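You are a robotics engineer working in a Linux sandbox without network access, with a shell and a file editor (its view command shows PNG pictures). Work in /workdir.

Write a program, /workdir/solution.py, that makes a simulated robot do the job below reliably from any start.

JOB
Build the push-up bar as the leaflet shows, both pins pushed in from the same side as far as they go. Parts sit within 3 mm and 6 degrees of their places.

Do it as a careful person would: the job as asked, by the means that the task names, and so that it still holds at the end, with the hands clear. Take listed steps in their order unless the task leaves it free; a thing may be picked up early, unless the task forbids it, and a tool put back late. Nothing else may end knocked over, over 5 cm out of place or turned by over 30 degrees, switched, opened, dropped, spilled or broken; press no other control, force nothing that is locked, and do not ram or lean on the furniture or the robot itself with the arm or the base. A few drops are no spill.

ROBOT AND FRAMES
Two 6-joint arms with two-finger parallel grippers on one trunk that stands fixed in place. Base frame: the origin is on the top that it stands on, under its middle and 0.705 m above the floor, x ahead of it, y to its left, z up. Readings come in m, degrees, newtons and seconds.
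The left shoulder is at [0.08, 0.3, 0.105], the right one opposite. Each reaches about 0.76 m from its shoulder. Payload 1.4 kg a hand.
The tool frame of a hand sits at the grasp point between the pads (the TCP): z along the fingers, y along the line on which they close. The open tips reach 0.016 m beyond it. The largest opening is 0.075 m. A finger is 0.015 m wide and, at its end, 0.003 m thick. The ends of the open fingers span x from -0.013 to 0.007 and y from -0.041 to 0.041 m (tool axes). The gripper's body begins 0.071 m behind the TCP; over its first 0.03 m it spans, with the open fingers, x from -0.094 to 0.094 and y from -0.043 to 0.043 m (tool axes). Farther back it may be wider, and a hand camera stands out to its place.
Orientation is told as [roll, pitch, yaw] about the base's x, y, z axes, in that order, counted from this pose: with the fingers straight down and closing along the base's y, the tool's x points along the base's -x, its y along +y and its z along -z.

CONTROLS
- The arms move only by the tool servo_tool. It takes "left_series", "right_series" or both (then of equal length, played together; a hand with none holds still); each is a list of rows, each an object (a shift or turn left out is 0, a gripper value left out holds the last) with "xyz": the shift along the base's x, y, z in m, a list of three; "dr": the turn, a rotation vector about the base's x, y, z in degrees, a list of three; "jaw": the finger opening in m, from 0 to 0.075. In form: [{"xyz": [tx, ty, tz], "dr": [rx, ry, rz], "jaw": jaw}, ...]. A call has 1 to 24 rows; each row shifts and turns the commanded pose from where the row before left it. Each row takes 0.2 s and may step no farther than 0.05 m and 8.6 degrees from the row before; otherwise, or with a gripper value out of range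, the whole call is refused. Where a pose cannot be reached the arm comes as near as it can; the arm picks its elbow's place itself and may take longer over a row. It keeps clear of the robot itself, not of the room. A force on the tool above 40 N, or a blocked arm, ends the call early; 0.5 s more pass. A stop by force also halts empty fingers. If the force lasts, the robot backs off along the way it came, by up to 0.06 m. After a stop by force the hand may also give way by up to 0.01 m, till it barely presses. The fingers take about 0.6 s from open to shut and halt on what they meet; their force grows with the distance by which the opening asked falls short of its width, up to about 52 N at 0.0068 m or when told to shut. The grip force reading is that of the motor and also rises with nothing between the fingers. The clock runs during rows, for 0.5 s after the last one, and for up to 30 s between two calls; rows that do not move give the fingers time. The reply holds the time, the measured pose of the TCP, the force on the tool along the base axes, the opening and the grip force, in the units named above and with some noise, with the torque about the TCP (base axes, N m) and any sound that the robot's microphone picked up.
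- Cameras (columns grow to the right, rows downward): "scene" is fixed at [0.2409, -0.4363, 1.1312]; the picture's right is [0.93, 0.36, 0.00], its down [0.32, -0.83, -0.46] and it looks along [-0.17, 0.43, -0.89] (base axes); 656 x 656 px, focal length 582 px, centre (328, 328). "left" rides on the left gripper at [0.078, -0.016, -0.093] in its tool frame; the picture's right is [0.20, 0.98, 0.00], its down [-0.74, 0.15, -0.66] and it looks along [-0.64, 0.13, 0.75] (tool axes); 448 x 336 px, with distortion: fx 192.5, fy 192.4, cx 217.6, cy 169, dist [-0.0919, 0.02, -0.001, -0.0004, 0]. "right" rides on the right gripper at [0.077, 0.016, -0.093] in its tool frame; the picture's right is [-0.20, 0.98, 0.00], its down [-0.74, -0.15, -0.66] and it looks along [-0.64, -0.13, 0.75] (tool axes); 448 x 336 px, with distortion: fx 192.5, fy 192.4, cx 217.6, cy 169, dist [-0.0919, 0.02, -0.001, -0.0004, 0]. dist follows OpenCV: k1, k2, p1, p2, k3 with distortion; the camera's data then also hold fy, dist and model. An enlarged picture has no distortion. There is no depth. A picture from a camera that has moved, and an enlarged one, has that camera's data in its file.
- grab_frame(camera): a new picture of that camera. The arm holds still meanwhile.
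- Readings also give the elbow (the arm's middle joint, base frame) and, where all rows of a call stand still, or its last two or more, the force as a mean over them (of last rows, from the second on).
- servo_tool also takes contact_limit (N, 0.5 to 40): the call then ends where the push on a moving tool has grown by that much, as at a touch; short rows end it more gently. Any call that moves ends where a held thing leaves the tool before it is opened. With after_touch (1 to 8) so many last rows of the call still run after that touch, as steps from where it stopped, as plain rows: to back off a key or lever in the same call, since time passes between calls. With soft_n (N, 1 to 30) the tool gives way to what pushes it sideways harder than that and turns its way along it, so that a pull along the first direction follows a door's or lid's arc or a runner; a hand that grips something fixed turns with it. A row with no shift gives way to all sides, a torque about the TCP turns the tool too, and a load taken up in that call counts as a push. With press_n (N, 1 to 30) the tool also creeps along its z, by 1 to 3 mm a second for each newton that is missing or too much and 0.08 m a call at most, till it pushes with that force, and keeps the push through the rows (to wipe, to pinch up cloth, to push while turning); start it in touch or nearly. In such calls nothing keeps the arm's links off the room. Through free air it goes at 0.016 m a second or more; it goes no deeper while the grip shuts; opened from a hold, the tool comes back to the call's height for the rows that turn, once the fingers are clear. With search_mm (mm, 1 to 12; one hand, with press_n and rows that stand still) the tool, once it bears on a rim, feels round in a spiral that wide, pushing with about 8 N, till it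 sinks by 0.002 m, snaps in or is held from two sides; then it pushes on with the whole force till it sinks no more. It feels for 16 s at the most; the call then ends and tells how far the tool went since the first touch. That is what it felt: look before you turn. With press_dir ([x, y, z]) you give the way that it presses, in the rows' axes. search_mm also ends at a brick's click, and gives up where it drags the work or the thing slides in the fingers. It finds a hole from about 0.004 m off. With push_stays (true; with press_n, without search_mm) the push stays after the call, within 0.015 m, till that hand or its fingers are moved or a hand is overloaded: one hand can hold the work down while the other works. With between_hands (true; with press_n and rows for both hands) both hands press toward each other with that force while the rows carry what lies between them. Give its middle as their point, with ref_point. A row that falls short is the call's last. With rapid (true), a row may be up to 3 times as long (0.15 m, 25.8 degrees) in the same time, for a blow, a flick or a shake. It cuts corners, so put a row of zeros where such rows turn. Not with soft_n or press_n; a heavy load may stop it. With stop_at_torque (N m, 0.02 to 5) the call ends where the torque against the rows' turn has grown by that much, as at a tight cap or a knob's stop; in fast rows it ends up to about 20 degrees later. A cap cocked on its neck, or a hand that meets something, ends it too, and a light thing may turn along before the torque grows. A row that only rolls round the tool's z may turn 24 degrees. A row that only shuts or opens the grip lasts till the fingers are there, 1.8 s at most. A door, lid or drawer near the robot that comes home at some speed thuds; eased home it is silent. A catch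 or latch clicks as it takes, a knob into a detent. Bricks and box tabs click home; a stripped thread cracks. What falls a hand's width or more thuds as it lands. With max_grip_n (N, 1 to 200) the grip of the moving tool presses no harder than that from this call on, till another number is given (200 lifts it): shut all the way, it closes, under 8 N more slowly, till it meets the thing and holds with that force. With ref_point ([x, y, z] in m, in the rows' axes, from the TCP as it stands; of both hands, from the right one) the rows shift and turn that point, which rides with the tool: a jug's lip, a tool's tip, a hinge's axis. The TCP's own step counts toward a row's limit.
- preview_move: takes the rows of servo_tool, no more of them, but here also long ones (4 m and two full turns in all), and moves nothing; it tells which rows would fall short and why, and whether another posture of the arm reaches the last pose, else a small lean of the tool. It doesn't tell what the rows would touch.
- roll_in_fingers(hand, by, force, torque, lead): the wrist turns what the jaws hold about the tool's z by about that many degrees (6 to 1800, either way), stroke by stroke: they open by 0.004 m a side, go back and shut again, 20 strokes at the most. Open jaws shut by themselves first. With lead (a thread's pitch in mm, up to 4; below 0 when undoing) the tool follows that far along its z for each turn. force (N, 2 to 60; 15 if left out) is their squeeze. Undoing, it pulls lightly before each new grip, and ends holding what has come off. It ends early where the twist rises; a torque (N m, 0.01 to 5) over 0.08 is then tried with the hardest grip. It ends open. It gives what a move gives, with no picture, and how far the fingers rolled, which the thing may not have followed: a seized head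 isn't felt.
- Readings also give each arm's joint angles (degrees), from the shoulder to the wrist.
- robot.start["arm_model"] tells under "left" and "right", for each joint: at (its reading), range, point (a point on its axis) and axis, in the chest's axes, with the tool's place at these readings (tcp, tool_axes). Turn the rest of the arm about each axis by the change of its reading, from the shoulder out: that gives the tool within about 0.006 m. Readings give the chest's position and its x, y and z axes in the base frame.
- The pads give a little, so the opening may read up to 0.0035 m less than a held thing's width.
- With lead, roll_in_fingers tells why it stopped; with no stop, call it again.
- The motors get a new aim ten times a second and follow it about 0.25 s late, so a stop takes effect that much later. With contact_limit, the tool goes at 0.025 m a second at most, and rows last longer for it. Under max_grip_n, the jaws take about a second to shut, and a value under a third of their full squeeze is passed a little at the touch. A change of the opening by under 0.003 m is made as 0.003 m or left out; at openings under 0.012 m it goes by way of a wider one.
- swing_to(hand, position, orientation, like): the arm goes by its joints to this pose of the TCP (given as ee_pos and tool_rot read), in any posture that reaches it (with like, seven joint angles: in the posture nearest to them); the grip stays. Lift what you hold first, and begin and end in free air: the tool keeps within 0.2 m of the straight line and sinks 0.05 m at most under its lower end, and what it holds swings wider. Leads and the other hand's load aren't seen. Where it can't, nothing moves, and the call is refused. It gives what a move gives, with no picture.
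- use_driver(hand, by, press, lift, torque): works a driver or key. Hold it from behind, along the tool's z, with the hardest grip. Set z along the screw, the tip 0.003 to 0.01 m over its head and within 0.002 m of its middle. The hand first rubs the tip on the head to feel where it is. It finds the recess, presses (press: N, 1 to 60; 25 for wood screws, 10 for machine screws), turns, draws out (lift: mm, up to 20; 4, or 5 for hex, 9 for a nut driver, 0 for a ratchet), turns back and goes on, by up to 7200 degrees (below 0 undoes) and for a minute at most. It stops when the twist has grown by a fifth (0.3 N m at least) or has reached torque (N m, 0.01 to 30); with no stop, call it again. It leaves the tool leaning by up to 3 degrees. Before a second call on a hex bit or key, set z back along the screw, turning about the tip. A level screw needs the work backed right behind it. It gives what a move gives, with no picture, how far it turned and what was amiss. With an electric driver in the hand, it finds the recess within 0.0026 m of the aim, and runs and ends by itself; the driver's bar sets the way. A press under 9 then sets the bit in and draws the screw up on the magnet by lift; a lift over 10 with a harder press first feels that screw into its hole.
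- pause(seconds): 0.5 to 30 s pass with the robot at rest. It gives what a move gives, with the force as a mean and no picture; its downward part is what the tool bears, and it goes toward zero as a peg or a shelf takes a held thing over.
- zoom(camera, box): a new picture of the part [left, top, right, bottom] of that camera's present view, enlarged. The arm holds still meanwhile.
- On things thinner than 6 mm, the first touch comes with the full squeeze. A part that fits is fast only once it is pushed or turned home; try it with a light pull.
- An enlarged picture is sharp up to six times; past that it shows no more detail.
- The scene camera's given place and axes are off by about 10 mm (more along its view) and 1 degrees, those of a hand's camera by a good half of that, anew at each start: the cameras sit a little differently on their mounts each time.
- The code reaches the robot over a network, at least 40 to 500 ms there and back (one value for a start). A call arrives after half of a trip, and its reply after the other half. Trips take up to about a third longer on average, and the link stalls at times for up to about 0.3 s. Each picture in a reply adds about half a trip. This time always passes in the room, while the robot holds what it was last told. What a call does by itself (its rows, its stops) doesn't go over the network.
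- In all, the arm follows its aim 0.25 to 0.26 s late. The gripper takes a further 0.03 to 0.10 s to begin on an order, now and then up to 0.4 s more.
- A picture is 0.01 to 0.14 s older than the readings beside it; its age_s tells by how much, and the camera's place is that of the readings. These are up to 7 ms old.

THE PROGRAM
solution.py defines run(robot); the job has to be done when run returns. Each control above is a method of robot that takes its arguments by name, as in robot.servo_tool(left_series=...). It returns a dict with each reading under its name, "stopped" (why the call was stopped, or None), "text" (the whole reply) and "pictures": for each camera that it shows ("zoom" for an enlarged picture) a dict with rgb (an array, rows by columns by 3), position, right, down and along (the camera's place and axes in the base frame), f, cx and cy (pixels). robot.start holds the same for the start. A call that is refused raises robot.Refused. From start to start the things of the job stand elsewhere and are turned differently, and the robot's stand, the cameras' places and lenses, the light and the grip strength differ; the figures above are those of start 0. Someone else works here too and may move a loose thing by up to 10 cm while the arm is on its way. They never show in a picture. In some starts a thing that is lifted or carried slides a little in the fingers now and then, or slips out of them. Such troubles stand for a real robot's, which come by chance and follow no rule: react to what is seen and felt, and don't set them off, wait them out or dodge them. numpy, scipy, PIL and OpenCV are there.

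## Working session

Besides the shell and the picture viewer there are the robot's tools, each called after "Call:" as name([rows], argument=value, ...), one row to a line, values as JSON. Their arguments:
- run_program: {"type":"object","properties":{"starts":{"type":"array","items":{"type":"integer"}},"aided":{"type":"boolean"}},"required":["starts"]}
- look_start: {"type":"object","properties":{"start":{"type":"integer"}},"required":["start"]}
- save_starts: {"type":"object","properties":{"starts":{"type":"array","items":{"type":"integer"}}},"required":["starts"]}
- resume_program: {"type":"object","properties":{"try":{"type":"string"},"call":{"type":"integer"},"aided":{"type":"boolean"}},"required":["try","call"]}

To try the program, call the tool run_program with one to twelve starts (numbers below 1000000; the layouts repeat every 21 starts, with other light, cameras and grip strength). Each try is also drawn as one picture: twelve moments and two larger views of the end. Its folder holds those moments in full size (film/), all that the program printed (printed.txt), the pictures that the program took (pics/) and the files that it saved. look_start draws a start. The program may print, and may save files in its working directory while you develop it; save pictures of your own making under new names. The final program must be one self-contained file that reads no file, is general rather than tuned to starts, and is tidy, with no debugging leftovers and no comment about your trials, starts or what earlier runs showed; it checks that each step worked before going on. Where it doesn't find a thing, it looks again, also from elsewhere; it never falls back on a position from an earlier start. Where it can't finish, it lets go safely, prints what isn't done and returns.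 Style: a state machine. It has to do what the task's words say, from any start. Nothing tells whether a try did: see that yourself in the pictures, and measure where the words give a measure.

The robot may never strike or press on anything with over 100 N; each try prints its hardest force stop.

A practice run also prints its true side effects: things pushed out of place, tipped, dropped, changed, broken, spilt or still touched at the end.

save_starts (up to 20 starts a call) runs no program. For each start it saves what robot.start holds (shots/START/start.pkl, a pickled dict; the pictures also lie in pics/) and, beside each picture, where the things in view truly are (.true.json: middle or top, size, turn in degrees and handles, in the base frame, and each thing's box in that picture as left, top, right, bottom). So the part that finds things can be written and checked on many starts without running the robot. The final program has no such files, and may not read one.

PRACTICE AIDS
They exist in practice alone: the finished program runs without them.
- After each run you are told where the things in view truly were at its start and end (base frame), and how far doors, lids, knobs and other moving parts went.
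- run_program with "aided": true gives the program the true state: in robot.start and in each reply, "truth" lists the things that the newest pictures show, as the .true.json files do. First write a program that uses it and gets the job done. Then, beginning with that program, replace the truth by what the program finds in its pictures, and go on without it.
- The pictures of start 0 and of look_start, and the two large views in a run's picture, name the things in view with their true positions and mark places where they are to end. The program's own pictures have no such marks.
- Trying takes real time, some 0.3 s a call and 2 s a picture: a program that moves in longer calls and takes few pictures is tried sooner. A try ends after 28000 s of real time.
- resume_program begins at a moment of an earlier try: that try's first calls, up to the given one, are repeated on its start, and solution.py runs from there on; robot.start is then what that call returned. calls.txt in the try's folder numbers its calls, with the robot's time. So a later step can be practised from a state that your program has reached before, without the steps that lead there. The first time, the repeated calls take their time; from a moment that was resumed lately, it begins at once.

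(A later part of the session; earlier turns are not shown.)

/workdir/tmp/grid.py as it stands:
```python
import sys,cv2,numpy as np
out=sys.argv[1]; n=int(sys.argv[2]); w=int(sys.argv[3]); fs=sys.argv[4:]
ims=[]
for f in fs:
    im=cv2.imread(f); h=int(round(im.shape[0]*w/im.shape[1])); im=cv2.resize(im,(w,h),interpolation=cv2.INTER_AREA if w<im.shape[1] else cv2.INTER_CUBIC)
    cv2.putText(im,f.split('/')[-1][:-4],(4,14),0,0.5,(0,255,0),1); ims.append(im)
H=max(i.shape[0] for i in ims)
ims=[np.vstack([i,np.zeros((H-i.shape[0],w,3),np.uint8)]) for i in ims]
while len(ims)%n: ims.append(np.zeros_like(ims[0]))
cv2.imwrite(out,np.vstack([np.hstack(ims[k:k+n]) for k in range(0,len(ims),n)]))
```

```bash
cd /workdir; cut -c1-200 runs/022_start9/dev.txt | grep -v "^   #" | head -150; ls runs/022_start9 | head -100 | tr '\n' ' '
```

```text
CARRY #34 t=51
      short 35.8 aside 6.7 turned 3.0 (1.4 6.4) w49.8
ENTER #38 t=58
      short 17.5 aside 4.8 turned 1.0 (0.8 4.7) w49.8
      short 16.3 aside 0.7 turned 0.6 (-0.7 0.1) w49.8
      short 2.1 aside 0.4 turned 0.6 (0.2 0.4) w49.8
PUSH #48 t=68
      short 1.3 aside 0.3 turned 0.2 (-0.0 0.3) w49.8
RELEASE #51 t=70
CHECK #53 t=73
      seated 1.0
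  released  ERRupr(-0.5 0.1 -0.2)
CHOOSE #56 t=75
  plan left upright -> second upright z in part (0.0 0.5 -0.9) 0s
FETCH #56 t=75
CARRY #69 t=93
   DROP at (334.8 172.4 101.9)
  SETBACK #72 Setback dropped on purpose
RECOVER #72 t=98
SURVEY #73 t=99
   find#86 upright scene (340.8 169.7 0.0) -> None 38s
   find#91 upright scene (280.0 120.0 0.0) -> None 42s
   find#96 upright scene (460.0 120.0 0.0) -> None 34s
   find#101 upright scene (280.0 300.0 0.0) -> None 44s
   find#106 upright scene (460.0 300.0 0.0) -> None 35s
   find#111 upright scene (280.0 -60.0 0.0) -> None 38s
   find#116 upright scene (100.0 120.0 0.0) -> None 47s
   find#121 upright scene (460.0 -60.0 0.0) -> None 40s
   find#126 upright scene (100.0 300.0 0.0) -> None 38s
   find#131 upright scene (100.0 -60.0 0.0) -> None 33s
   find#136 upright scene (280.0 -240.0 0.0) -> None 34s
   find#141 upright scene (460.0 -240.0 0.0) -> None 49s
   find#146 upright scene (100.0 -240.0 0.0) -> None 31s
   find#155 upright left (340.8 169.7 0.0) -> None 19s
   find#164 upright left (280.0 120.0 0.0) -> None 26s
   find#173 upright left (460.0 120.0 0.0) -> None 25s
   find#181 upright left (280.0 300.0 0.0) -> None 27s
   find#189 upright left (460.0 300.0 0.0) -> None 22s
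   find#200 upright right (280.0 -60.0 0.0) -> None 32s
   find#210 upright left (100.0 120.0 0.0) -> None 24s
   find#219 upright right (460.0 -60.0 0.0) -> (512.0 -38.2 35.9)(-0.7 -0.7 -0.1) 0.64 33s
   [('sole', '(168.3 -46.3 23.6)', 48.0), ('tray', '(408.5 198.9 0.0)', 34.8)] [True, False, False, False, False]  ERRtra(-1.5 -0.1 0.0) ERRupr(83.9 -226.1 -15.3) ERRpin(-1.6 0.0 -0.2)
CHOOSE #219 t=843
  plan right upright -> second upright z in part (-0.0 -0.7 -0.7) 1s
FETCH #219 t=849
  SETBACK #224 Setback not seen as expected: tool, upright
RECOVER #224 t=892
SURVEY #225 t=898
   confirm#231 upright False (0.0 0.0 0.0 0.0 0.0 0.0)
   find#239 upright scene (512.0 -38.2 0.0) -> None 41s
   find#244 upright scene (460.0 -60.0 0.0) -> None 42s
   find#249 upright scene (460.0 120.0 0.0) -> None 34s
   find#254 upright scene (460.0 -240.0 0.0) -> None 50s
   find#259 upright scene (280.0 -60.0 0.0) -> None 36s
   find#264 upright scene (280.0 120.0 0.0) -> None 36s
   find#269 upright scene (280.0 -240.0 0.0) -> None 34s
   find#274 upright scene (460.0 300.0 0.0) -> None 37s
   find#279 upright scene (280.0 300.0 0.0) -> None 46s
   find#284 upright scene (100.0 -60.0 0.0) -> None 32s
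   find#289 upright scene (100.0 120.0 0.0) -> None 50s
   find#294 upright scene (100.0 -240.0 0.0) -> None 34s
   find#299 upright scene (100.0 300.0 0.0) -> None 41s
   find#307 upright right (512.0 -38.2 0.0) -> None 35s
   find#315 upright right (460.0 -60.0 0.0) -> None 32s
   find#325 upright left (460.0 120.0 0.0) -> None 16s
   find#336 upright right (460.0 -240.0 0.0) -> None 27s
   find#345 upright right (280.0 -60.0 0.0) -> None 26s
   find#355 upright left (280.0 120.0 0.0) -> None 22s
   find#364 upright right (280.0 -240.0 0.0) -> (322.2 -221.0 102.5)(0.1 -0.2 -1.0) 0.63 35s
   [('sole', '(167.8 -46.3 23.6)', 48.0), ('tray', '(408.4 198.8 -0.1)', 34.7)] [True, False, False, False, False]  ERRtra(-1.5 -0.2 -0.1) ERRupr(-1.7 -0.2 -0.6) ERRupr(226.0 -105.6 -4.4) ERRpin(-1.5 
CHOOSE #364 t=1635
  SETBACK #364 Setback no way to bring the upright to its place
RECOVER #364 t=1635
SURVEY #364 t=1635
   confirm#370 upright False (0.0 0.0 0.0 0.0 0.0 0.0)
   find#378 upright scene (322.2 -221.0 0.0) -> None 38s
   find#383 upright scene (280.0 -240.0 0.0) -> None 37s
   find#388 upright scene (460.0 -240.0 0.0) -> None 51s
   find#393 upright scene (280.0 -60.0 0.0) -> None 39s
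   find#398 upright scene (460.0 -60.0 0.0) -> None 44s
   find#403 upright scene (100.0 -240.0 0.0) -> None 34s
   find#408 upright scene (100.0 -60.0 0.0) -> None 35s
   find#413 upright scene (280.0 120.0 0.0) -> None 42s
   find#418 upright scene (460.0 120.0 0.0) -> None 30s
   find#423 upright scene (100.0 120.0 0.0) -> None 46s
   find#428 upright scene (280.0 300.0 0.0) -> None 47s
   find#433 upright scene (460.0 300.0 0.0) -> None 37s
   find#438 upright scene (100.0 300.0 0.0) -> None 40s
   find#446 upright right (322.2 -221.0 0.0) -> None 34s
   find#454 upright right (280.0 -240.0 0.0) -> (313.5 -237.9 100.4)(0.0 0.0 -1.0) 0.75 29s
   [('sole', '(167.8 -46.3 23.6)', 48.0), ('tray', '(408.4 198.8 -0.1)', 34.7)] [True, False, False, False, False]  ERRtra(-1.5 -0.2 -0.1) ERRupr(-1.6 -0.2 -0.5) ERRupr(215.5 -113.6 -7.5) ERRpin(-1.5 
CHOOSE #454 t=2226
  SETBACK #454 Setback no way to bring the upright to its place
RECOVER #454 t=2226
SURVEY #454 t=2226
   confirm#460 upright False (0.0 0.0 0.0 0.0 0.0 0.0)
   find#468 upright scene (313.5 -237.9 0.0) -> None 35s
   find#473 upright scene (280.0 -240.0 0.0) -> None 32s
   find#478 upright scene (460.0 -240.0 0.0) -> None 50s
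   find#483 upright scene (280.0 -60.0 0.0) -> None 38s
   find#488 upright scene (100.0 -240.0 0.0) -> None 33s
   find#493 upright scene (460.0 -60.0 0.0) -> None 40s
   find#498 upright scene (100.0 -60.0 0.0) -> None 34s
   find#503 upright scene (280.0 120.0 0.0) -> None 40s
   find#508 upright scene (460.0 120.0 0.0) -> None 31s
   find#513 upright scene (100.0 120.0 0.0) -> None 47s
   find#518 upright scene (280.0 300.0 0.0) -> None 44s
   find#523 upright scene (460.0 300.0 0.0) -> None 33s
   find#528 upright scene (100.0 300.0 0.0) -> None 40s
   find#536 upright right (313.5 -237.9 0.0) -> None 31s
   find#545 upright right (280.0 -240.0 0.0) -> None 30s
   find#554 upright right (460.0 -240.0 0.0) -> None 33s
   find#563 upright right (280.0 -60.0 0.0) -> None 26s
   find#572 upright right (100.0 -240.0 0.0) -> None 73s
   find#580 upright right (460.0 -60.0 0.0) -> None 38s
   find#588 upright right (100.0 -60.0 0.0) -> None 31s
   find#598 upright left (280.0 120.0 0.0) -> None 26s
   find#606 upright left (460.0 120.0 0.0) -> None 22s
   find#614 upright left (100.0 120.0 0.0) -> None 26s
   find#623 upright left (280.0 300.0 0.0) -> None 32s
   find#631 upright left (460.0 300.0 0.0) -> None 20s
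   find#640 upright left (100.0 300.0 0.0) -> None 51s
  SETBACK #640 Setback the upright is nowhere to be seen
RECOVER #640 t=3048
SURVEY #640 t=3048
   find#653 upright scene (313.5 -237.9 0.0) -> None 36s
   find#658 upright scene (280.0 -240.0 0.0) -> None 37s
   find#663 upright scene (460.0 -240.0 0.0) -> None 53s
   find#668 upright scene (280.0 -60.0 0.0) -> None 38s
   find#673 upright scene (100.0 -240.0 0.0) -> None 33s
   find#678 upright scene (460.0 -60.0 0.0) -> None 42s
   find#683 upright scene (100.0 -60.0 0.0) -> None 33s
   find#688 upright scene (280.0 120.0 0.0) -> None 41s
   find#693 upright scene (460.0 120.0 0.0) -> None 33s
   find#698 upright scene (100.0 120.0 0.0) -> None 48s
   find#703 upright scene (280.0 300.0 0.0) -> None 45s
   find#708 upright scene (460.0 300.0 0.0) -> None 37s
   find#713 upright scene (100.0 300.0 0.0) -> None 41s
   find#722 upright right (313.5 -237.9 0.0) -> None 28s
   find#731 upright right (280.0 -240.0 0.0) -> None 33s
   find#740 upright right (460.0 -240.0 0.0) -> None 36s
   find#749 upright right (280.0 -60.0 0.0) -> None 24s
   find#758 upright right (100.0 -240.0 0.0) -> None 44s
   find#767 upright right (460.0 -60.0 0.0) -> None 38s
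   find#775 upright right (100.0 -60.0 0.0) -> None 29s
   find#785 upright left (280.0 120.0 0.0) -> None 24s
   find#793 upright left (460.0 120.0 0.0) -> None 24s
   find#801 upright left (100.0 120.0 0.0) -> None 30s
   find#809 upright left (280.0 300.0 0.0) -> None 25s
   find#818 upright left (460.0 300.0 0.0) -> None 20s
calls.txt ck_034_CARRY.pkl ck_038_ENTER.pkl ck_048_PUSH.pkl ck_051_RELEASE.pkl ck_056_CHOOSE.pkl ck_069_CARRY.pkl ck_072_RECOVER.pkl ck_073_SURVEY.pkl ck_1105_CHOOSE.pkl ck_1105_RECOVER.pkl ck_1105_SURVEY.pkl ck_1214_CHOOSE.pkl ck_1219_RECOVER.pkl ck_1220_SURVEY.pkl ck_219_CHOOSE.pkl ck_224_RECOVER.pkl ck_225_SURVEY.pkl ck_364_CHOOSE.pkl ck_364_RECOVER.pkl ck_364_SURVEY.pkl ck_454_CHOOSE.pkl ck_454_RECOVER.pkl ck_454_SURVEY.pkl ck_640_RECOVER.pkl ck_640_SURVEY.pkl ck_827_RECOVER.pkl ck_827_SURVEY.pkl ck_997_CHOOSE.pkl ck_997_RECOVER.pkl ck_997_SURVEY.pkl dev.txt film film.png find_1105.jpg find_1214.jpg find_219.jpg find_364.jpg find_454.jpg find_997.jpg look_038.jpg look_041.jpg look_045.jpg look_048.jpg look_051.jpg look_056.jpg look_060.jpg look_063.jpg look_066.jpg look_1075.jpg look_1083.jpg look_1091.jpg look_1100.jpg look_1183.jpg look_1191.jpg look_1200.jpg look_1209.jpg look_1219.jpg look_1299.jpg look_1307.jpg look_1315.jpg look_1324.jpg look_150.jpg look_159.jpg look_168.jpg look_176.jpg look_184.jpg look_195.jpg look_205.jpg look_214.jpg look_224.jpg look_302.jpg look_310.jpg look_320.jpg look_331.jpg look_340.jpg look_350.jpg look_359.jpg look_441.jpg look_449.jpg look_531.jpg look_540.jpg look_549.jpg look_558.jpg look_567.jpg look_575.jpg look_583.jpg look_593.jpg look_601.jpg look_609.jpg look_618.jpg look_626.jpg look_635.jpg look_717.jpg look_726.jpg look_735.jpg look_744.jpg look_753.jpg look_762.jpg look_770.jpg 
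```

View /workdir/runs/022_start9/film.png

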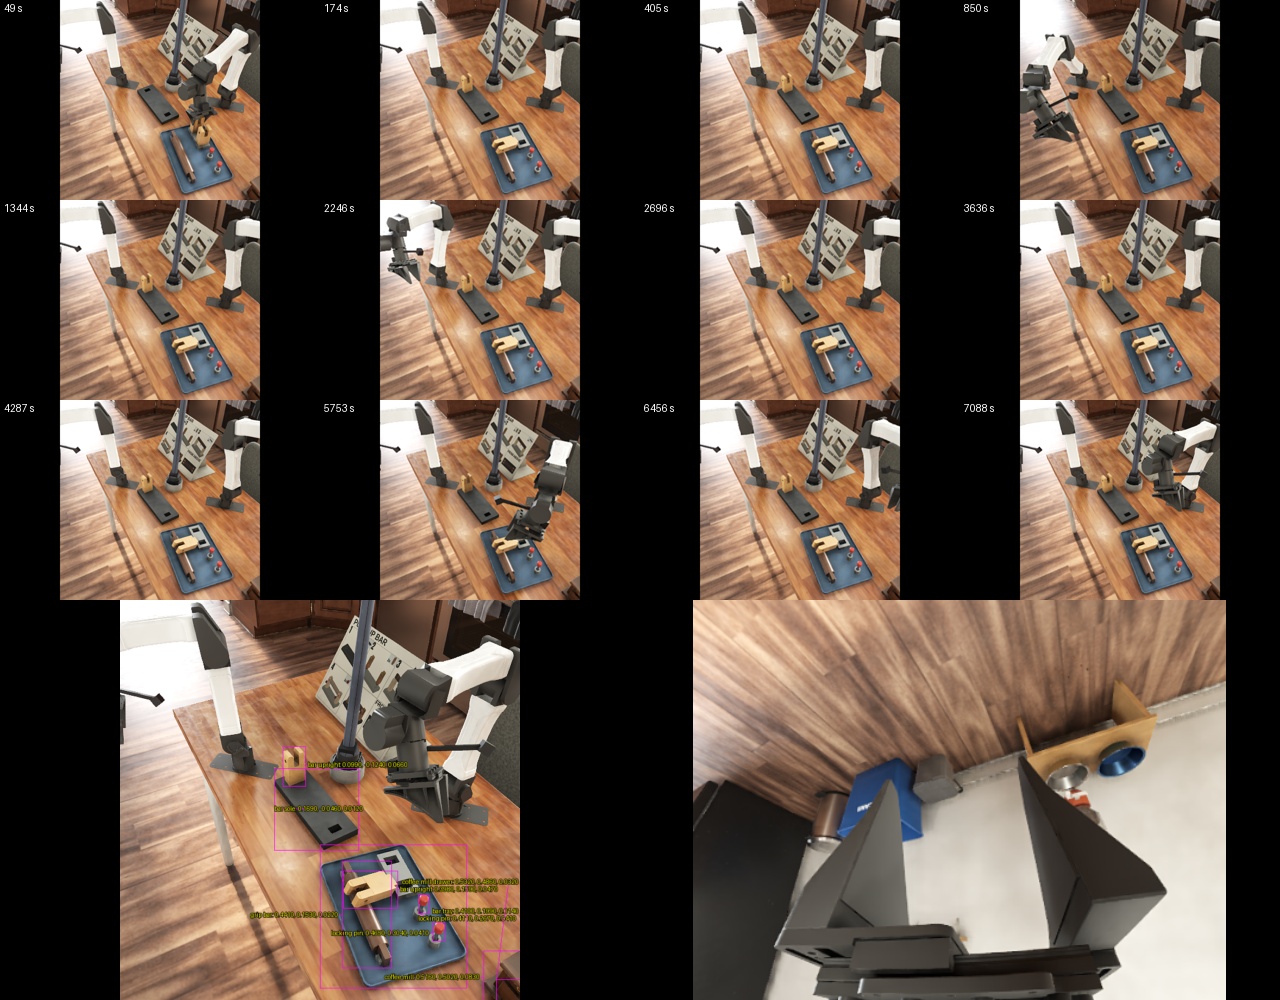

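```bash
cd /workdir && cat tmp/d1.py tmp/rp.py; cat src/vis.py; sed -n 72,100p runs/022_start9/calls.txt | cut -c1-150; ls runs/022_start9/pics | head -30 | tr '\n' ' '
```

```text
exec(open('/workdir/tmp/rp.py').read())
def upg(j):
    for k,n in zip([j.world.parts[i].kind for i in (0,2,3)],(upright_kind(),bar_kind(),pin_kind())): k.holders=n.holders
def err(t,rb):
    tr=next(r['truth'] for _,_,r in rb.log[:rb.n+1][::-1] if r.get('truth'))
    c=(lambda p:(p.min(0)+p.max(0))/2)(np.vstack(t.shape.hulls)); c=apply(t.pose,c)*1000
    o=min([o for o in tr if t.name in o['name']],key=lambda o:np.linalg.norm(np.array(o['centre'])*1000-c)); return c-np.array(o["centre"])*1000,o.get("tilt")
ims=[]

if __name__=='__main__':
  for run,ck,pi,first,closer,centre in (('runs/018_start8',40,0,39,40,(.3745,.2354,0)),('runs/018_start8',59,0,58,59,(.307,.318,0)),('runs/018_start18',140,3,127,128,(.4267,.2662,0))):
    j,st,rb=load(run,ck); upg(j); w=j.world; t=w.parts[pi]; t0=time.time()
    pic=lambda n:Picture(rb.reply(n)['pictures']['zoom'],w.eye)
    w.zoom=lambda *a:pic(closer)
    hints=[s.back(0) for s in j.seats if s.kind is t.kind]+[w.tray.pose@h for h in t.kind.holders]
    o=w.find(t,pic(first),np.array(centre),.14,None,hints); rb.n=closer
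    print(bool(o),t.lies,err(t,rb),t.pose[:3,:3].T.ravel(),support([pic(closer)],[t],w.blockers()),time.time()-t0)
    ims.append(draw(pic(closer),w.things(),w.blockers()))
  montage(ims,3,'tmp/g.jpg',520)
"""replay helpers"""
exec(open('/workdir/tmp/lib.py').read())
import types
_m=types.ModuleType('_sol'); sys.modules['_sol']=_m
for _k,_v in list(globals().items()):
    if isinstance(_v,type): setattr(_m,_k,_v)
class Replay:
    class Refused(Exception): pass
    def __init__(self,run,at=0):
        self.dir=glob.glob('runs/%03d_*'%run)[0] if isinstance(run,int) else run
        self.log=pickle.load(open(self.dir+'/log.pkl','rb'))
        js=sorted(glob.glob(self.dir+'/pics/*.json')); pool=[(j,json.load(open(j))) for j in js if 'true' not in j]
        self.files={}
        for i,(name,kw,r) in enumerate(self.log):
            for k,p in r.get('pictures',{}).items():
                for j,d in pool:
                    if j.endswith('_%s.json'%k) and abs(d['f']-p['f'])<.02 and abs(d['cx']-p['cx'])<.02 and np.abs(np.subtract(d['position'],p['position'])).max()<1e-4:
                        self.files[i,k]=j[:-5]+'.png'; pool.remove((j,d)); break
        self.n=at; self.start=self.reply(0)
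    def reply(self,i):
        r=dict(self.log[i][2]); r['pictures']={k:dict(p,rgb=cv2.imread(self.files[i,k])[:,:,::-1].copy()) for k,p in r.get('pictures',{}).items() if (i,k) in self.files}
        return r
    def __getattr__(self,name):
        if name.startswith('__'): raise AttributeError(name)
        def f(**kw):
            self.n+=1
            assert self.log[self.n][0]==name,(self.n,self.log[self.n][0],name)
            return self.reply(self.n)
        return f
def load(run,n,base=0):
    """job at checkpoint n of a run, with a replaying robot (base: first call of a resumed run)"""
    rb=Replay(run,n-base)
    class U(pickle.Unpickler):
        def persistent_load(self,i): return rb
    job,state=U(open(sorted(glob.glob(rb.dir+'/ck_%03d_*.pkl'%n))[-1],'rb')).load()
    return job,State[state],rb

# ---------------------------------------------------------------- pictures

FAINT = 3.0
GAMMA = 2.2


def camera_pose(data):
    axes = np.array([data["right"], data["down"], data["along"]], float).T
    return pose(data["position"], Rotation.from_matrix(axes).as_matrix())


def project(camera, f, centre, points):
    """Pixels and depths of points in the base frame."""
    local = apply(inv(camera.pose), points)
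    depth = np.maximum(local[..., 2], 1e-3)
    return local[..., :2] * (f / depth[..., None]) + centre, local[..., 2]


def doubled(normals):
    """Directions with their angles doubled, so that opposite ones are alike."""
    return np.c_[normals[:, 0] ** 2 - normals[:, 1] ** 2, 2 * normals[:, 0] * normals[:, 1]]


class Picture:
    def __init__(self, data, camera):
        self.camera, self.rgb = camera, np.asarray(data["rgb"])
        self.f, self.centre = data["f"], np.array([data["cx"], data["cy"]]) - 0.5
        self.size = np.array(self.rgb.shape[1::-1])
        values = self.rgb.astype(np.float32)
        self.tone = cv2.GaussianBlur(np.sqrt(values + 12) * 20, (0, 0), 0.8)
        self.light = cv2.GaussianBlur((values / 255) ** GAMMA, (0, 0), 0.8)
        self.fields = {}

    def project(self, points):
        return project(self.camera, self.f, self.centre, points)

    def gloss(self, body):
        """By how many pixels reflections may displace the edges of a body."""
        return body.shape.gloss * self.f / np.linalg.norm((body.pose - self.camera.pose)[:3, 3])

    def shows(self, points, solids, owner=None):
        pixels, depth = self.project(points)
        shown = ((pixels > 3) & (pixels < self.size - 4)).all(-1) & (depth > 0.02)
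        if shown.any():
            shown[shown] = ~solids.hide(self.camera, points[shown], owner)
        return shown

    def outline(self, body, solids, spacing=5.0, whole=False):
        """Points along the visible edges of a body, and their directions, in its own frame.
        With whole, also those beyond the picture's border."""
        edges, where = body.shape.edges, body.pose
        sight = apply(inv(where), self.camera.pose[:3, 3]) - (edges[:, :3] + edges[:, 3:6]) / 2
        sight /= np.linalg.norm(sight, axis=1)[:, None]
        one, two = (edges[:, 6:9] * sight).sum(1), (edges[:, 9:12] * sight).sum(1)
        edges = edges[np.where(edges[:, 12] > 0, one * two < 0, np.maximum(one, two) > 0.08)]
        a, b = edges[:, :3], edges[:, 3:6]
        pixels, depth = self.project(apply(where, [a, b]))
        lengths = np.linalg.norm(pixels[1] - pixels[0], axis=1) * (depth.min(0) > 0.02)
        counts = np.diff(np.round(np.r_[0, np.cumsum(np.minimum(lengths, 1000) / spacing)])).astype(int)
        which = np.repeat(np.arange(len(edges)), counts)
        share = (np.arange(len(which)) - np.repeat(np.cumsum(counts) - counts, counts) + 0.5) / counts[which]
        points, ways = a[which] + share[:, None] * (b - a)[which], (b - a)[which]
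        placed = apply(where, points)
        keep = ~solids.hide(self.camera, placed, body) if whole else self.shows(placed, solids, body)
        return points[keep], ways[keep] / np.linalg.norm(ways[keep], axis=1)[:, None]

    def normals(self, body, points, ways):
        where = body.pose
        pixels = self.project(apply(where, points))[0]
        along = self.project(apply(where, points + 1e-4 * ways))[0] - pixels
        along /= np.maximum(np.linalg.norm(along, axis=1), 1e-9)[:, None]
        return pixels, np.c_[-along[:, 1], along[:, 0]]

    def edges_near(self, pixels, normals, reach):
        """For each pixel, the offset along its normal to the likeliest edge, and its contrast.
        Edges are placed by the light itself, where blur moves them to neither side."""
        span, pitch = math.ceil(reach) + 2, 0.5 if reach < 8 else 1.0
        steps = np.arange(-span, span + 0.1, pitch)
        line = pixels[:, None] + steps[None, :, None] * normals[:, None]
        side = 1.5 * np.c_[normals[:, 1], -normals[:, 0]][:, None]

        def slopes(image):
            profile = sum(cv2.remap(image, (line + k * side).astype(np.float32), None, cv2.INTER_LINEAR,
                                    borderMode=cv2.BORDER_REPLICATE) for k in (-1, 0, 1))
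            return np.linalg.norm(profile[:, 2:] - profile[:, :-2], axis=2) / (6 * pitch)

        slope, contrast = slopes(self.light), slopes(self.tone)[:, 1:-1]
        left, mid, right, steps = slope[:, :-2], slope[:, 1:-1], slope[:, 2:], steps[2:-2]
        contrast *= (mid >= left) & (mid > right)
        best = np.arange(len(pixels)), (contrast / (contrast + 12) * np.exp(-(steps / reach) ** 2)).argmax(1)
        left, mid, right = left[best], mid[best], right[best]
        fine = np.clip(0.5 * (right - left) / np.maximum(2 * mid - left - right, 1e-9), -1, 1)
        return steps[best[1]] + pitch * fine, contrast[best]

    def rivalled(self, points, normals, offsets, solids):
        """Which of the edges found at these offsets from some points may belong to other solids."""
        depth = self.project(points)[1]
        step = normals @ self.camera.pose[:3, :2].T * (depth / self.f)[:, None]
        beside = np.vstack([points + step * (offsets + side)[:, None] for side in (-2, 2)])
        return solids.hide(self.camera, beside).reshape(2, -1).any(0)

    def field(self, shrink):
        """Direction (as a doubled angle) and strength of the edges, in a smaller picture."""
        if shrink not in self.fields:
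            small = cv2.resize(self.tone, None, fx=1 / shrink, fy=1 / shrink, interpolation=cv2.INTER_AREA)
            small = cv2.GaussianBlur(small, (0, 0), 0.7)
            gx, gy = cv2.Scharr(small, -1, 1, 0) / 32, cv2.Scharr(small, -1, 0, 1) / 32
            xx, yy, xy = (gx * gx).sum(2), (gy * gy).sum(2), (gx * gy).sum(2)
            power = xx + yy + 1e-6
            scale = np.sqrt(power) / (np.sqrt(power) + 12) / power
            self.fields[shrink] = np.dstack([xx - yy, 2 * xy]) * scale[..., None]
        return self.fields[shrink]

    def reader(self, field, shrink, covers):
        """A function that reads a shrunk field at pixels; blank outside it and behind the covers."""
        open_view = np.ones(field.shape[:2], np.uint8)
        for body in covers:
            for hull in body.shape.hulls if body is not self.camera else []:
                pixels, depth = self.project(apply(body.pose, hull))
                if depth.min() > 0.01:
                    cv2.fillConvexPoly(open_view, cv2.convexHull((pixels / shrink).astype(np.int32)), 0)
        field = np.pad(field * open_view[..., None], ((1, 1), (1, 1), (0, 0))).astype(np.float32)

        def read(pixels):
            cells = np.clip((pixels + 0.5) / shrink + 1, 0, np.array(field.shape[1::-1]) - 1).astype(int)
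            return field[cells[..., 1], cells[..., 0]]

        return read


def strain(twist, doubt):
    """The squared length of twists, counted in standard deviations."""
    return (twist @ np.linalg.inv(doubt) * twist).sum(-1)


def say(ways):
    """Weights for the edge points of a body, which give each of its three directions about the same say."""
    axes = np.abs(ways).argmax(1)
    return 1 / (np.bincount(axes, minlength=3)[axes] + 15.0)


def explore(picture, bodies, mover, doubt, blockers, chance):
    """Moves a body, within a covariance, to where the edges of the bodies suit a picture best.
    A swarm of guesses is thinned out and scattered anew over ever finer pictures."""
    where, carrier, shrinks = mover.pose, mover in picture.camera.chain(), (6, 6, 4, 4, 3, 3, 2, 2, 1.5, 1.5)
    covers = [body for body in blockers if carrier and mover in body.chain()]
    solids, samples = Solids([body for body in blockers if body not in covers] or bodies), []
    for body in bodies:
        points, ways = picture.outline(body, solids, whole=True)
        pixels, normals = picture.normals(body, points, ways)
        near = (np.abs(pixels - picture.size / 2) < 0.6 * picture.size).all(1)
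        samples += [*np.c_[apply(inv(where) @ body.pose, points[near]), doubled(normals[near]), say(ways[near])]]
    if len(samples) < 8:
        return
    shares = np.cumsum([sample[5] for sample in samples])
    samples = np.array(samples)[np.searchsorted(shares / shares[-1], (np.arange(150) + 0.5) / 150)]
    points, directions = samples[:, :3], samples[:, 3:5] * shares[-1] / 150
    readers = {shrink: picture.reader(picture.field(shrink), shrink, covers) for shrink in set(shrinks)}
    swarm = chance.multivariate_normal(np.zeros(6), doubt, 4000)
    for shrink in shrinks:
        shifts, turns = swarm[:, None, :3], Rotation.from_rotvec(swarm[:, 3:]).as_matrix()
        moved = (points - shifts) @ turns if carrier else points @ turns.transpose(0, 2, 1) + shifts
        score = np.einsum("spc,pc->s", readers[shrink](picture.project(apply(where, moved))[0]), directions)
        best = swarm[np.argsort(0.03 * np.sqrt(strain(swarm, doubt)) - score)[:100]]
        a, b, c = best[chance.integers(len(best), size=(3, 1200))]
        swarm = np.vstack([best, a + 0.6 * (b - c)])
    mover.local = nudged(mover.local, swarm[0])


def sample(views, blockers, spacing=6.0):
    """For each pair of a picture and a body: its visible edge points, and the solids foreign to it."""
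    solids = Solids(blockers)
    rivals = {root: Solids(others) for root in {body.chain()[-1] for _, body in views}
              for others in [[other for other in blockers if root not in other.chain()]] if others}
    return [(picture, body, points, ways, rivals.get(body.chain()[-1])) for picture, body in views
            for points, ways in [picture.outline(body, solids, spacing)] if len(points)]


def pair_up(samples, reach):
    """Gives each sampled point the edge next to it in its picture, and a weight."""
    pairs = []
    for picture, body, points, ways, rivals in samples:
        pixels, normals = picture.normals(body, points, ways)
        offset, contrast = picture.edges_near(pixels, normals, max(reach, picture.gloss(body)))
        weight = (contrast > FAINT) * contrast / (contrast + 10)
        if rivals:
            weight *= ~picture.rivalled(apply(body.pose, points), normals, offset, rivals)
        pairs.append((picture, body, points, pixels + offset[:, None] * normals, normals, weight))
    return pairs


def settle(pairs, free, priors, tolerance):
    """Moves the free bodies so that paired points near their edges; those that miss by more than
    the tolerance count little. free maps a body to its covariance about its prior pose, which
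    gives way to clear evidence. The new covariances are returned."""
    order = list(free)
    for _ in range(2):
        offs = [twist_to(priors[body], body.local) for body in order]
        matrix = block_diag(*(np.linalg.inv(free[body]) / (1 + strain(off, free[body]) / 15)
                              for body, off in zip(order, offs)))
        pull = -matrix @ np.concatenate(offs)
        for picture, body, points, targets, normals, weight in pairs:
            rows, miss = sensitivity(picture, body, points, targets, normals, order)
            trust = weight / (1 + (miss / max(tolerance, picture.gloss(body))) ** 2) ** 2
            matrix += rows.T @ (rows * trust[:, None])
            pull += rows.T @ (miss * trust)
        for body, step in zip(order, np.linalg.solve(matrix, pull).reshape(-1, 6)):
            body.local = nudged(body.local, step)
    covariance = np.linalg.inv(matrix)
    return {body: covariance[6 * k:6 * k + 6, 6 * k:6 * k + 6] for k, body in enumerate(order)}


def fit(pictures, bodies, free, blockers, reaches=(6, 4, 3, 3, 2, 2), priors=None, spacing=6.0):
    """Draws the edges of the bodies onto the edges of the pictures that are near them."""
    priors = priors or {body: body.local for body in free}
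    for round_, reach in enumerate(reaches):
        if round_ % 2 == 0:
            samples = sample(list(itertools.product(pictures, bodies)), blockers, spacing)
        doubts = settle(pair_up(samples, reach), free, priors, 0.3 * reach)
    return doubts


def sensitivity(picture, body, points, targets, normals, order):
    """How edge points move along their normals as the free bodies move, and how far they miss."""
    world = apply(body.pose, points)
    pixels, depth = picture.project(world)
    grade = np.c_[normals * picture.f, -((pixels - picture.centre) * normals).sum(1)]
    grade = (grade / np.maximum(depth, 0.01)[:, None]) @ picture.camera.pose[:3, :3].T
    rows = np.zeros((len(world), 6 * len(order)))
    for sign, chain in ((1, body.chain()), (-1, picture.camera.chain())):
        for link in chain:
            if link in order:
                k, where = 6 * order.index(link), link.pose
                rows[:, k:k + 3] += sign * grade @ where[:3, :3]
                rows[:, k + 3:k + 6] += sign * np.cross(world - where[:3, 3], grade) @ where[:3, :3]
    return rows, ((targets - pixels) * normals).sum(1)


def evidence(pictures, bodies, blockers):
    """For each picture and each body that it shows: how surely each of the body's visible edge
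    points lies on an edge, and their weights."""
    solids, found = Solids(blockers), {}
    for picture, body in itertools.product(pictures, bodies):
        points, ways = picture.outline(body, solids)
        if len(points):
            slack = max(1.3, 1.3 * picture.gloss(body))
            offset, contrast = picture.edges_near(*picture.normals(body, points, ways), slack + 1.7)
            found[picture, body] = np.exp(-(offset / slack) ** 4) * np.clip(contrast / 3 - 0.7, 0, 1), say(ways)
    return found


def agreement(marks):
    """The weighted share of hits in some evidence."""
    return sum(hits @ weights for hits, weights in marks) / (sum(weights.sum() for _, weights in marks) + 1e-9)


def support(pictures, bodies, blockers):
    """The share of the bodies' visible edge points that lie on an edge, and their number."""
    hits = np.concatenate([[], *(hits for hits, _ in evidence(pictures, bodies, blockers).values())])
    return hits.sum() / max(len(hits), 1), len(hits)


class Match:
    """Fits free bodies so that some bodies suit some pictures. What a picture then does not bear
    out is sought in that picture alone, ever more widely, and the fit is redone with what is found."""
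    SEARCHES = [(1.0, 0.88), (2.0, 0.82), (3.0, 0.76), (1.5, 0.66), (4.0, 0.6), (5.0, 0.5)]    # width, fair share
    SURPRISE = spread(3, 0.8)       # how far a body is sought beyond its covariance

    def __init__(self, pictures, bodies, free, blockers, fixed=()):
        self.pictures, self.bodies, self.free, self.blockers = pictures, bodies, free, blockers
        self.priors = {body: body.local for body in free}
        self.chance, self.merit = np.random.default_rng(0), -math.inf
        self.refine((6, 4, 3, 3, 2, 2))
        movers = [body for body in free if body not in fixed]
        for (width, fair), picture, mover in itertools.product(self.SEARCHES, pictures, movers):
            carrier = mover in picture.camera.chain()
            group = [body for body in bodies if (mover in body.chain()) != carrier]
            marks = [self.evidence[picture, body] for body in group if (picture, body) in self.evidence]
            if sum(len(hits) for hits, _ in marks) > 12 and agreement(marks) < fair:
                self.search(picture, group, mover, width, agreement(marks))

    def refine(self, reaches):
        """Fits everything at once, and keeps the outcome if it is the best so far."""
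        doubts = fit(self.pictures, self.bodies, self.free, self.blockers, reaches, self.priors)
        found = evidence(self.pictures, self.bodies, self.blockers)
        merit = sum(max(0, (hits - 0.45) @ weights) for hits, weights in found.values()) - 0.06 * sum(
            math.log(1 + strain(twist_to(self.priors[body], body.local), doubt) / 15)
            for body, doubt in self.free.items())
        if merit > self.merit:
            self.merit, self.doubts, self.evidence = merit, doubts, found
            self.best = {body: body.local for body in self.free}
        for body, local in self.best.items():
            body.local = local

    def search(self, picture, group, mover, width, before):
        leeway = width ** 2 * (self.free[mover] + self.SURPRISE)
        explore(picture, group, mover, leeway, self.blockers, self.chance)
        fit([picture], group, {mover: leeway}, self.blockers, (3, 3, 2, 2))
        better = agreement(evidence([picture], group, self.blockers).values()) > max(before + 0.04, 0.5)
        views = [(picture, body) for body in group]
        pairs = pair_up(sample(views, self.blockers), 2) if better else []
        mover.local = self.best[mover]
        if better:
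            sure = [view for view, marks in self.evidence.items() if view not in views and agreement([marks]) > 0.65]
            pairs += pair_up(sample(sure, self.blockers), 2)
            for tolerance in (1000, 1000, 3):
                settle(pairs, self.free, self.priors, tolerance)
            self.refine((3, 3, 2, 2))
72 97.7 s servo_tool
73 98.7 s servo_tool
74 103.7 s servo_tool
75 103.8 s grab_frame
76 103.9 s zoom
77 104.4 s zoom
78 104.6 s zoom
79 104.7 s zoom
80 105.2 s zoom
81 105.3 s zoom
82 105.4 s zoom
83 132.3 s zoom
84 135.2 s zoom
85 138.3 s zoom
86 141.3 s zoom
87 144.2 s zoom
88 174.3 s zoom
89 177.2 s zoom
90 180.1 s zoom
91 183.1 s zoom
92 186.1 s zoom
93 209.2 s zoom
94 211.9 s zoom
95 214.6 s zoom
96 217.5 s zoom
97 220.2 s zoom
98 250.3 s zoom
99 253.1 s zoom
100 255.7 s zoom
046_zoom.json 046_zoom.png 047_zoom.json 047_zoom.png 049_zoom.json 049_zoom.png 050_zoom.json 050_zoom.png 054_zoom.json 054_zoom.png 055_zoom.json 055_zoom.png 057_zoom.json 057_zoom.png 058_zoom.json 058_zoom.png 061_zoom.json 061_zoom.png 062_zoom.json 062_zoom.png 067_zoom.json 067_zoom.png 068_zoom.json 068_zoom.png 072_zoom.json 072_zoom.png 073_zoom.json 073_zoom.png 075_zoom.json 075_zoom.png 
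```

```bash
cd /workdir && ls runs/022_start9/log.pkl; ls runs/022_start9/pics | wc -l; for i in 082 083 084 085 086 087; do ls runs/022_start9/pics/${i}_*.png; done; python tmp/grid.py tmp/g.jpg 3 480 runs/022_start9/pics/08[2-6]_zoom.png runs/022_start9/find_454.jpg
```

```text
2270ls: cannot access 'runs/022_start9/log.pkl': No such file or directory
ls: cannot access 'runs/022_start9/pics/082_*.png': No such file or directory
ls: cannot access 'runs/022_start9/pics/083_*.png': No such file or directory
ls: cannot access 'runs/022_start9/pics/084_*.png': No such file or directory
ls: cannot access 'runs/022_start9/pics/085_*.png': No such file or directory
ls: cannot access 'runs/022_start9/pics/086_*.png': No such file or directory
ls: cannot access 'runs/022_start9/pics/087_*.png': No such file or directory
[ WARN:0@0.024] global loadsave.cpp:275 findDecoder imread_('runs/022_start9/pics/08[2-6]_zoom.png'): can't open/read file: check file path/integrity
Traceback (most recent call last):
  File "/workdir/tmp/grid.py", line 5, in <module>
    im=cv2.imread(f); h=int(round(im.shape[0]*w/im.shape[1])); im=cv2.resize(im,(w,h),interpolation=cv2.INTER_AREA if w<im.shape[1] else cv2.INTER_CUBIC)
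                                  ^^^^^^^^
AttributeError: 'NoneType' object has no attribute 'shape'
```

View /workdir/tmp/g.jpg

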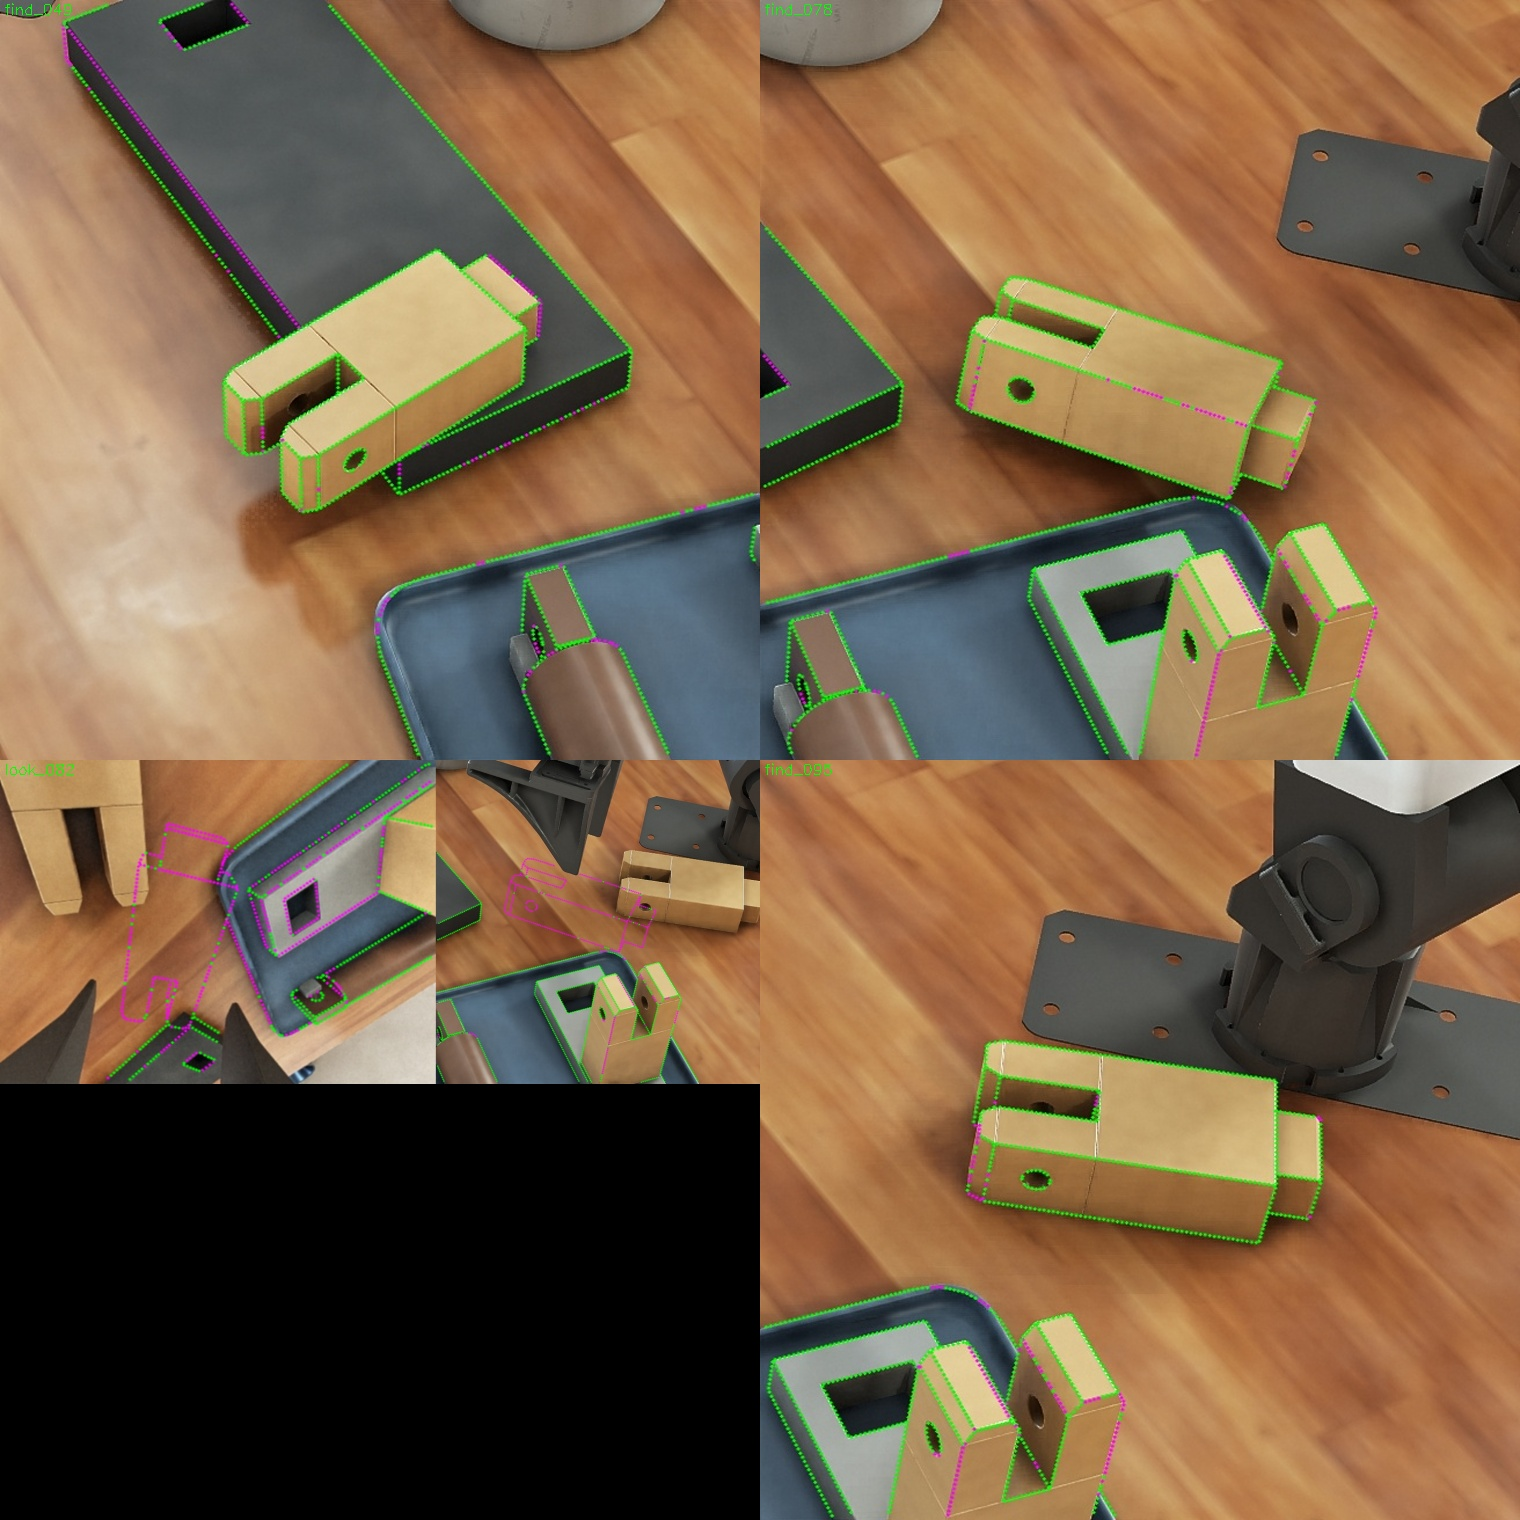

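```bash
cd /workdir && ls runs/022_start9/pics | grep png | sort -n | head -45 | tr '\n' ' '; cat runs/022_start9/pics/$(ls runs/022_start9/pics | grep json | sort -n | sed -n 25p); L=$(ls runs/022_start9/pics | grep png | sort -n | sed -n 22,30p | sed 's#^#runs/022_start9/pics/#'); python tmp/grid.py tmp/g.jpg 3 420 $L
```

```text
046_zoom.png 047_zoom.png 049_zoom.png 050_zoom.png 054_zoom.png 055_zoom.png 057_zoom.png 058_zoom.png 061_zoom.png 062_zoom.png 067_zoom.png 068_zoom.png 072_zoom.png 073_zoom.png 075_zoom.png 076_zoom.png 079_zoom.png 080_zoom.png 091_scene.png 092_zoom.png 093_zoom.png 094_zoom.png 095_zoom.png 096_zoom.png 097_zoom.png 098_zoom.png 099_zoom.png 101_zoom.png 102_zoom.png 103_zoom.png 105_zoom.png 106_zoom.png 108_zoom.png 109_zoom.png 110_zoom.png 111_zoom.png 113_zoom.png 115_zoom.png 116_zoom.png 117_zoom.png 118_zoom.png 120_zoom.png 122_zoom.png 123_zoom.png 124_zoom.png {"position": [0.9248, 0.2016, 0.8245], "right": [-0.2896, 0.9571, 0.0], "down": [0.68, 0.2058, -0.7037], "along": [-0.6735, -0.2038, -0.7105], "f": 2206.7, "cx": -270.5, "cy": -351.3, "age_s": 0.12}
```

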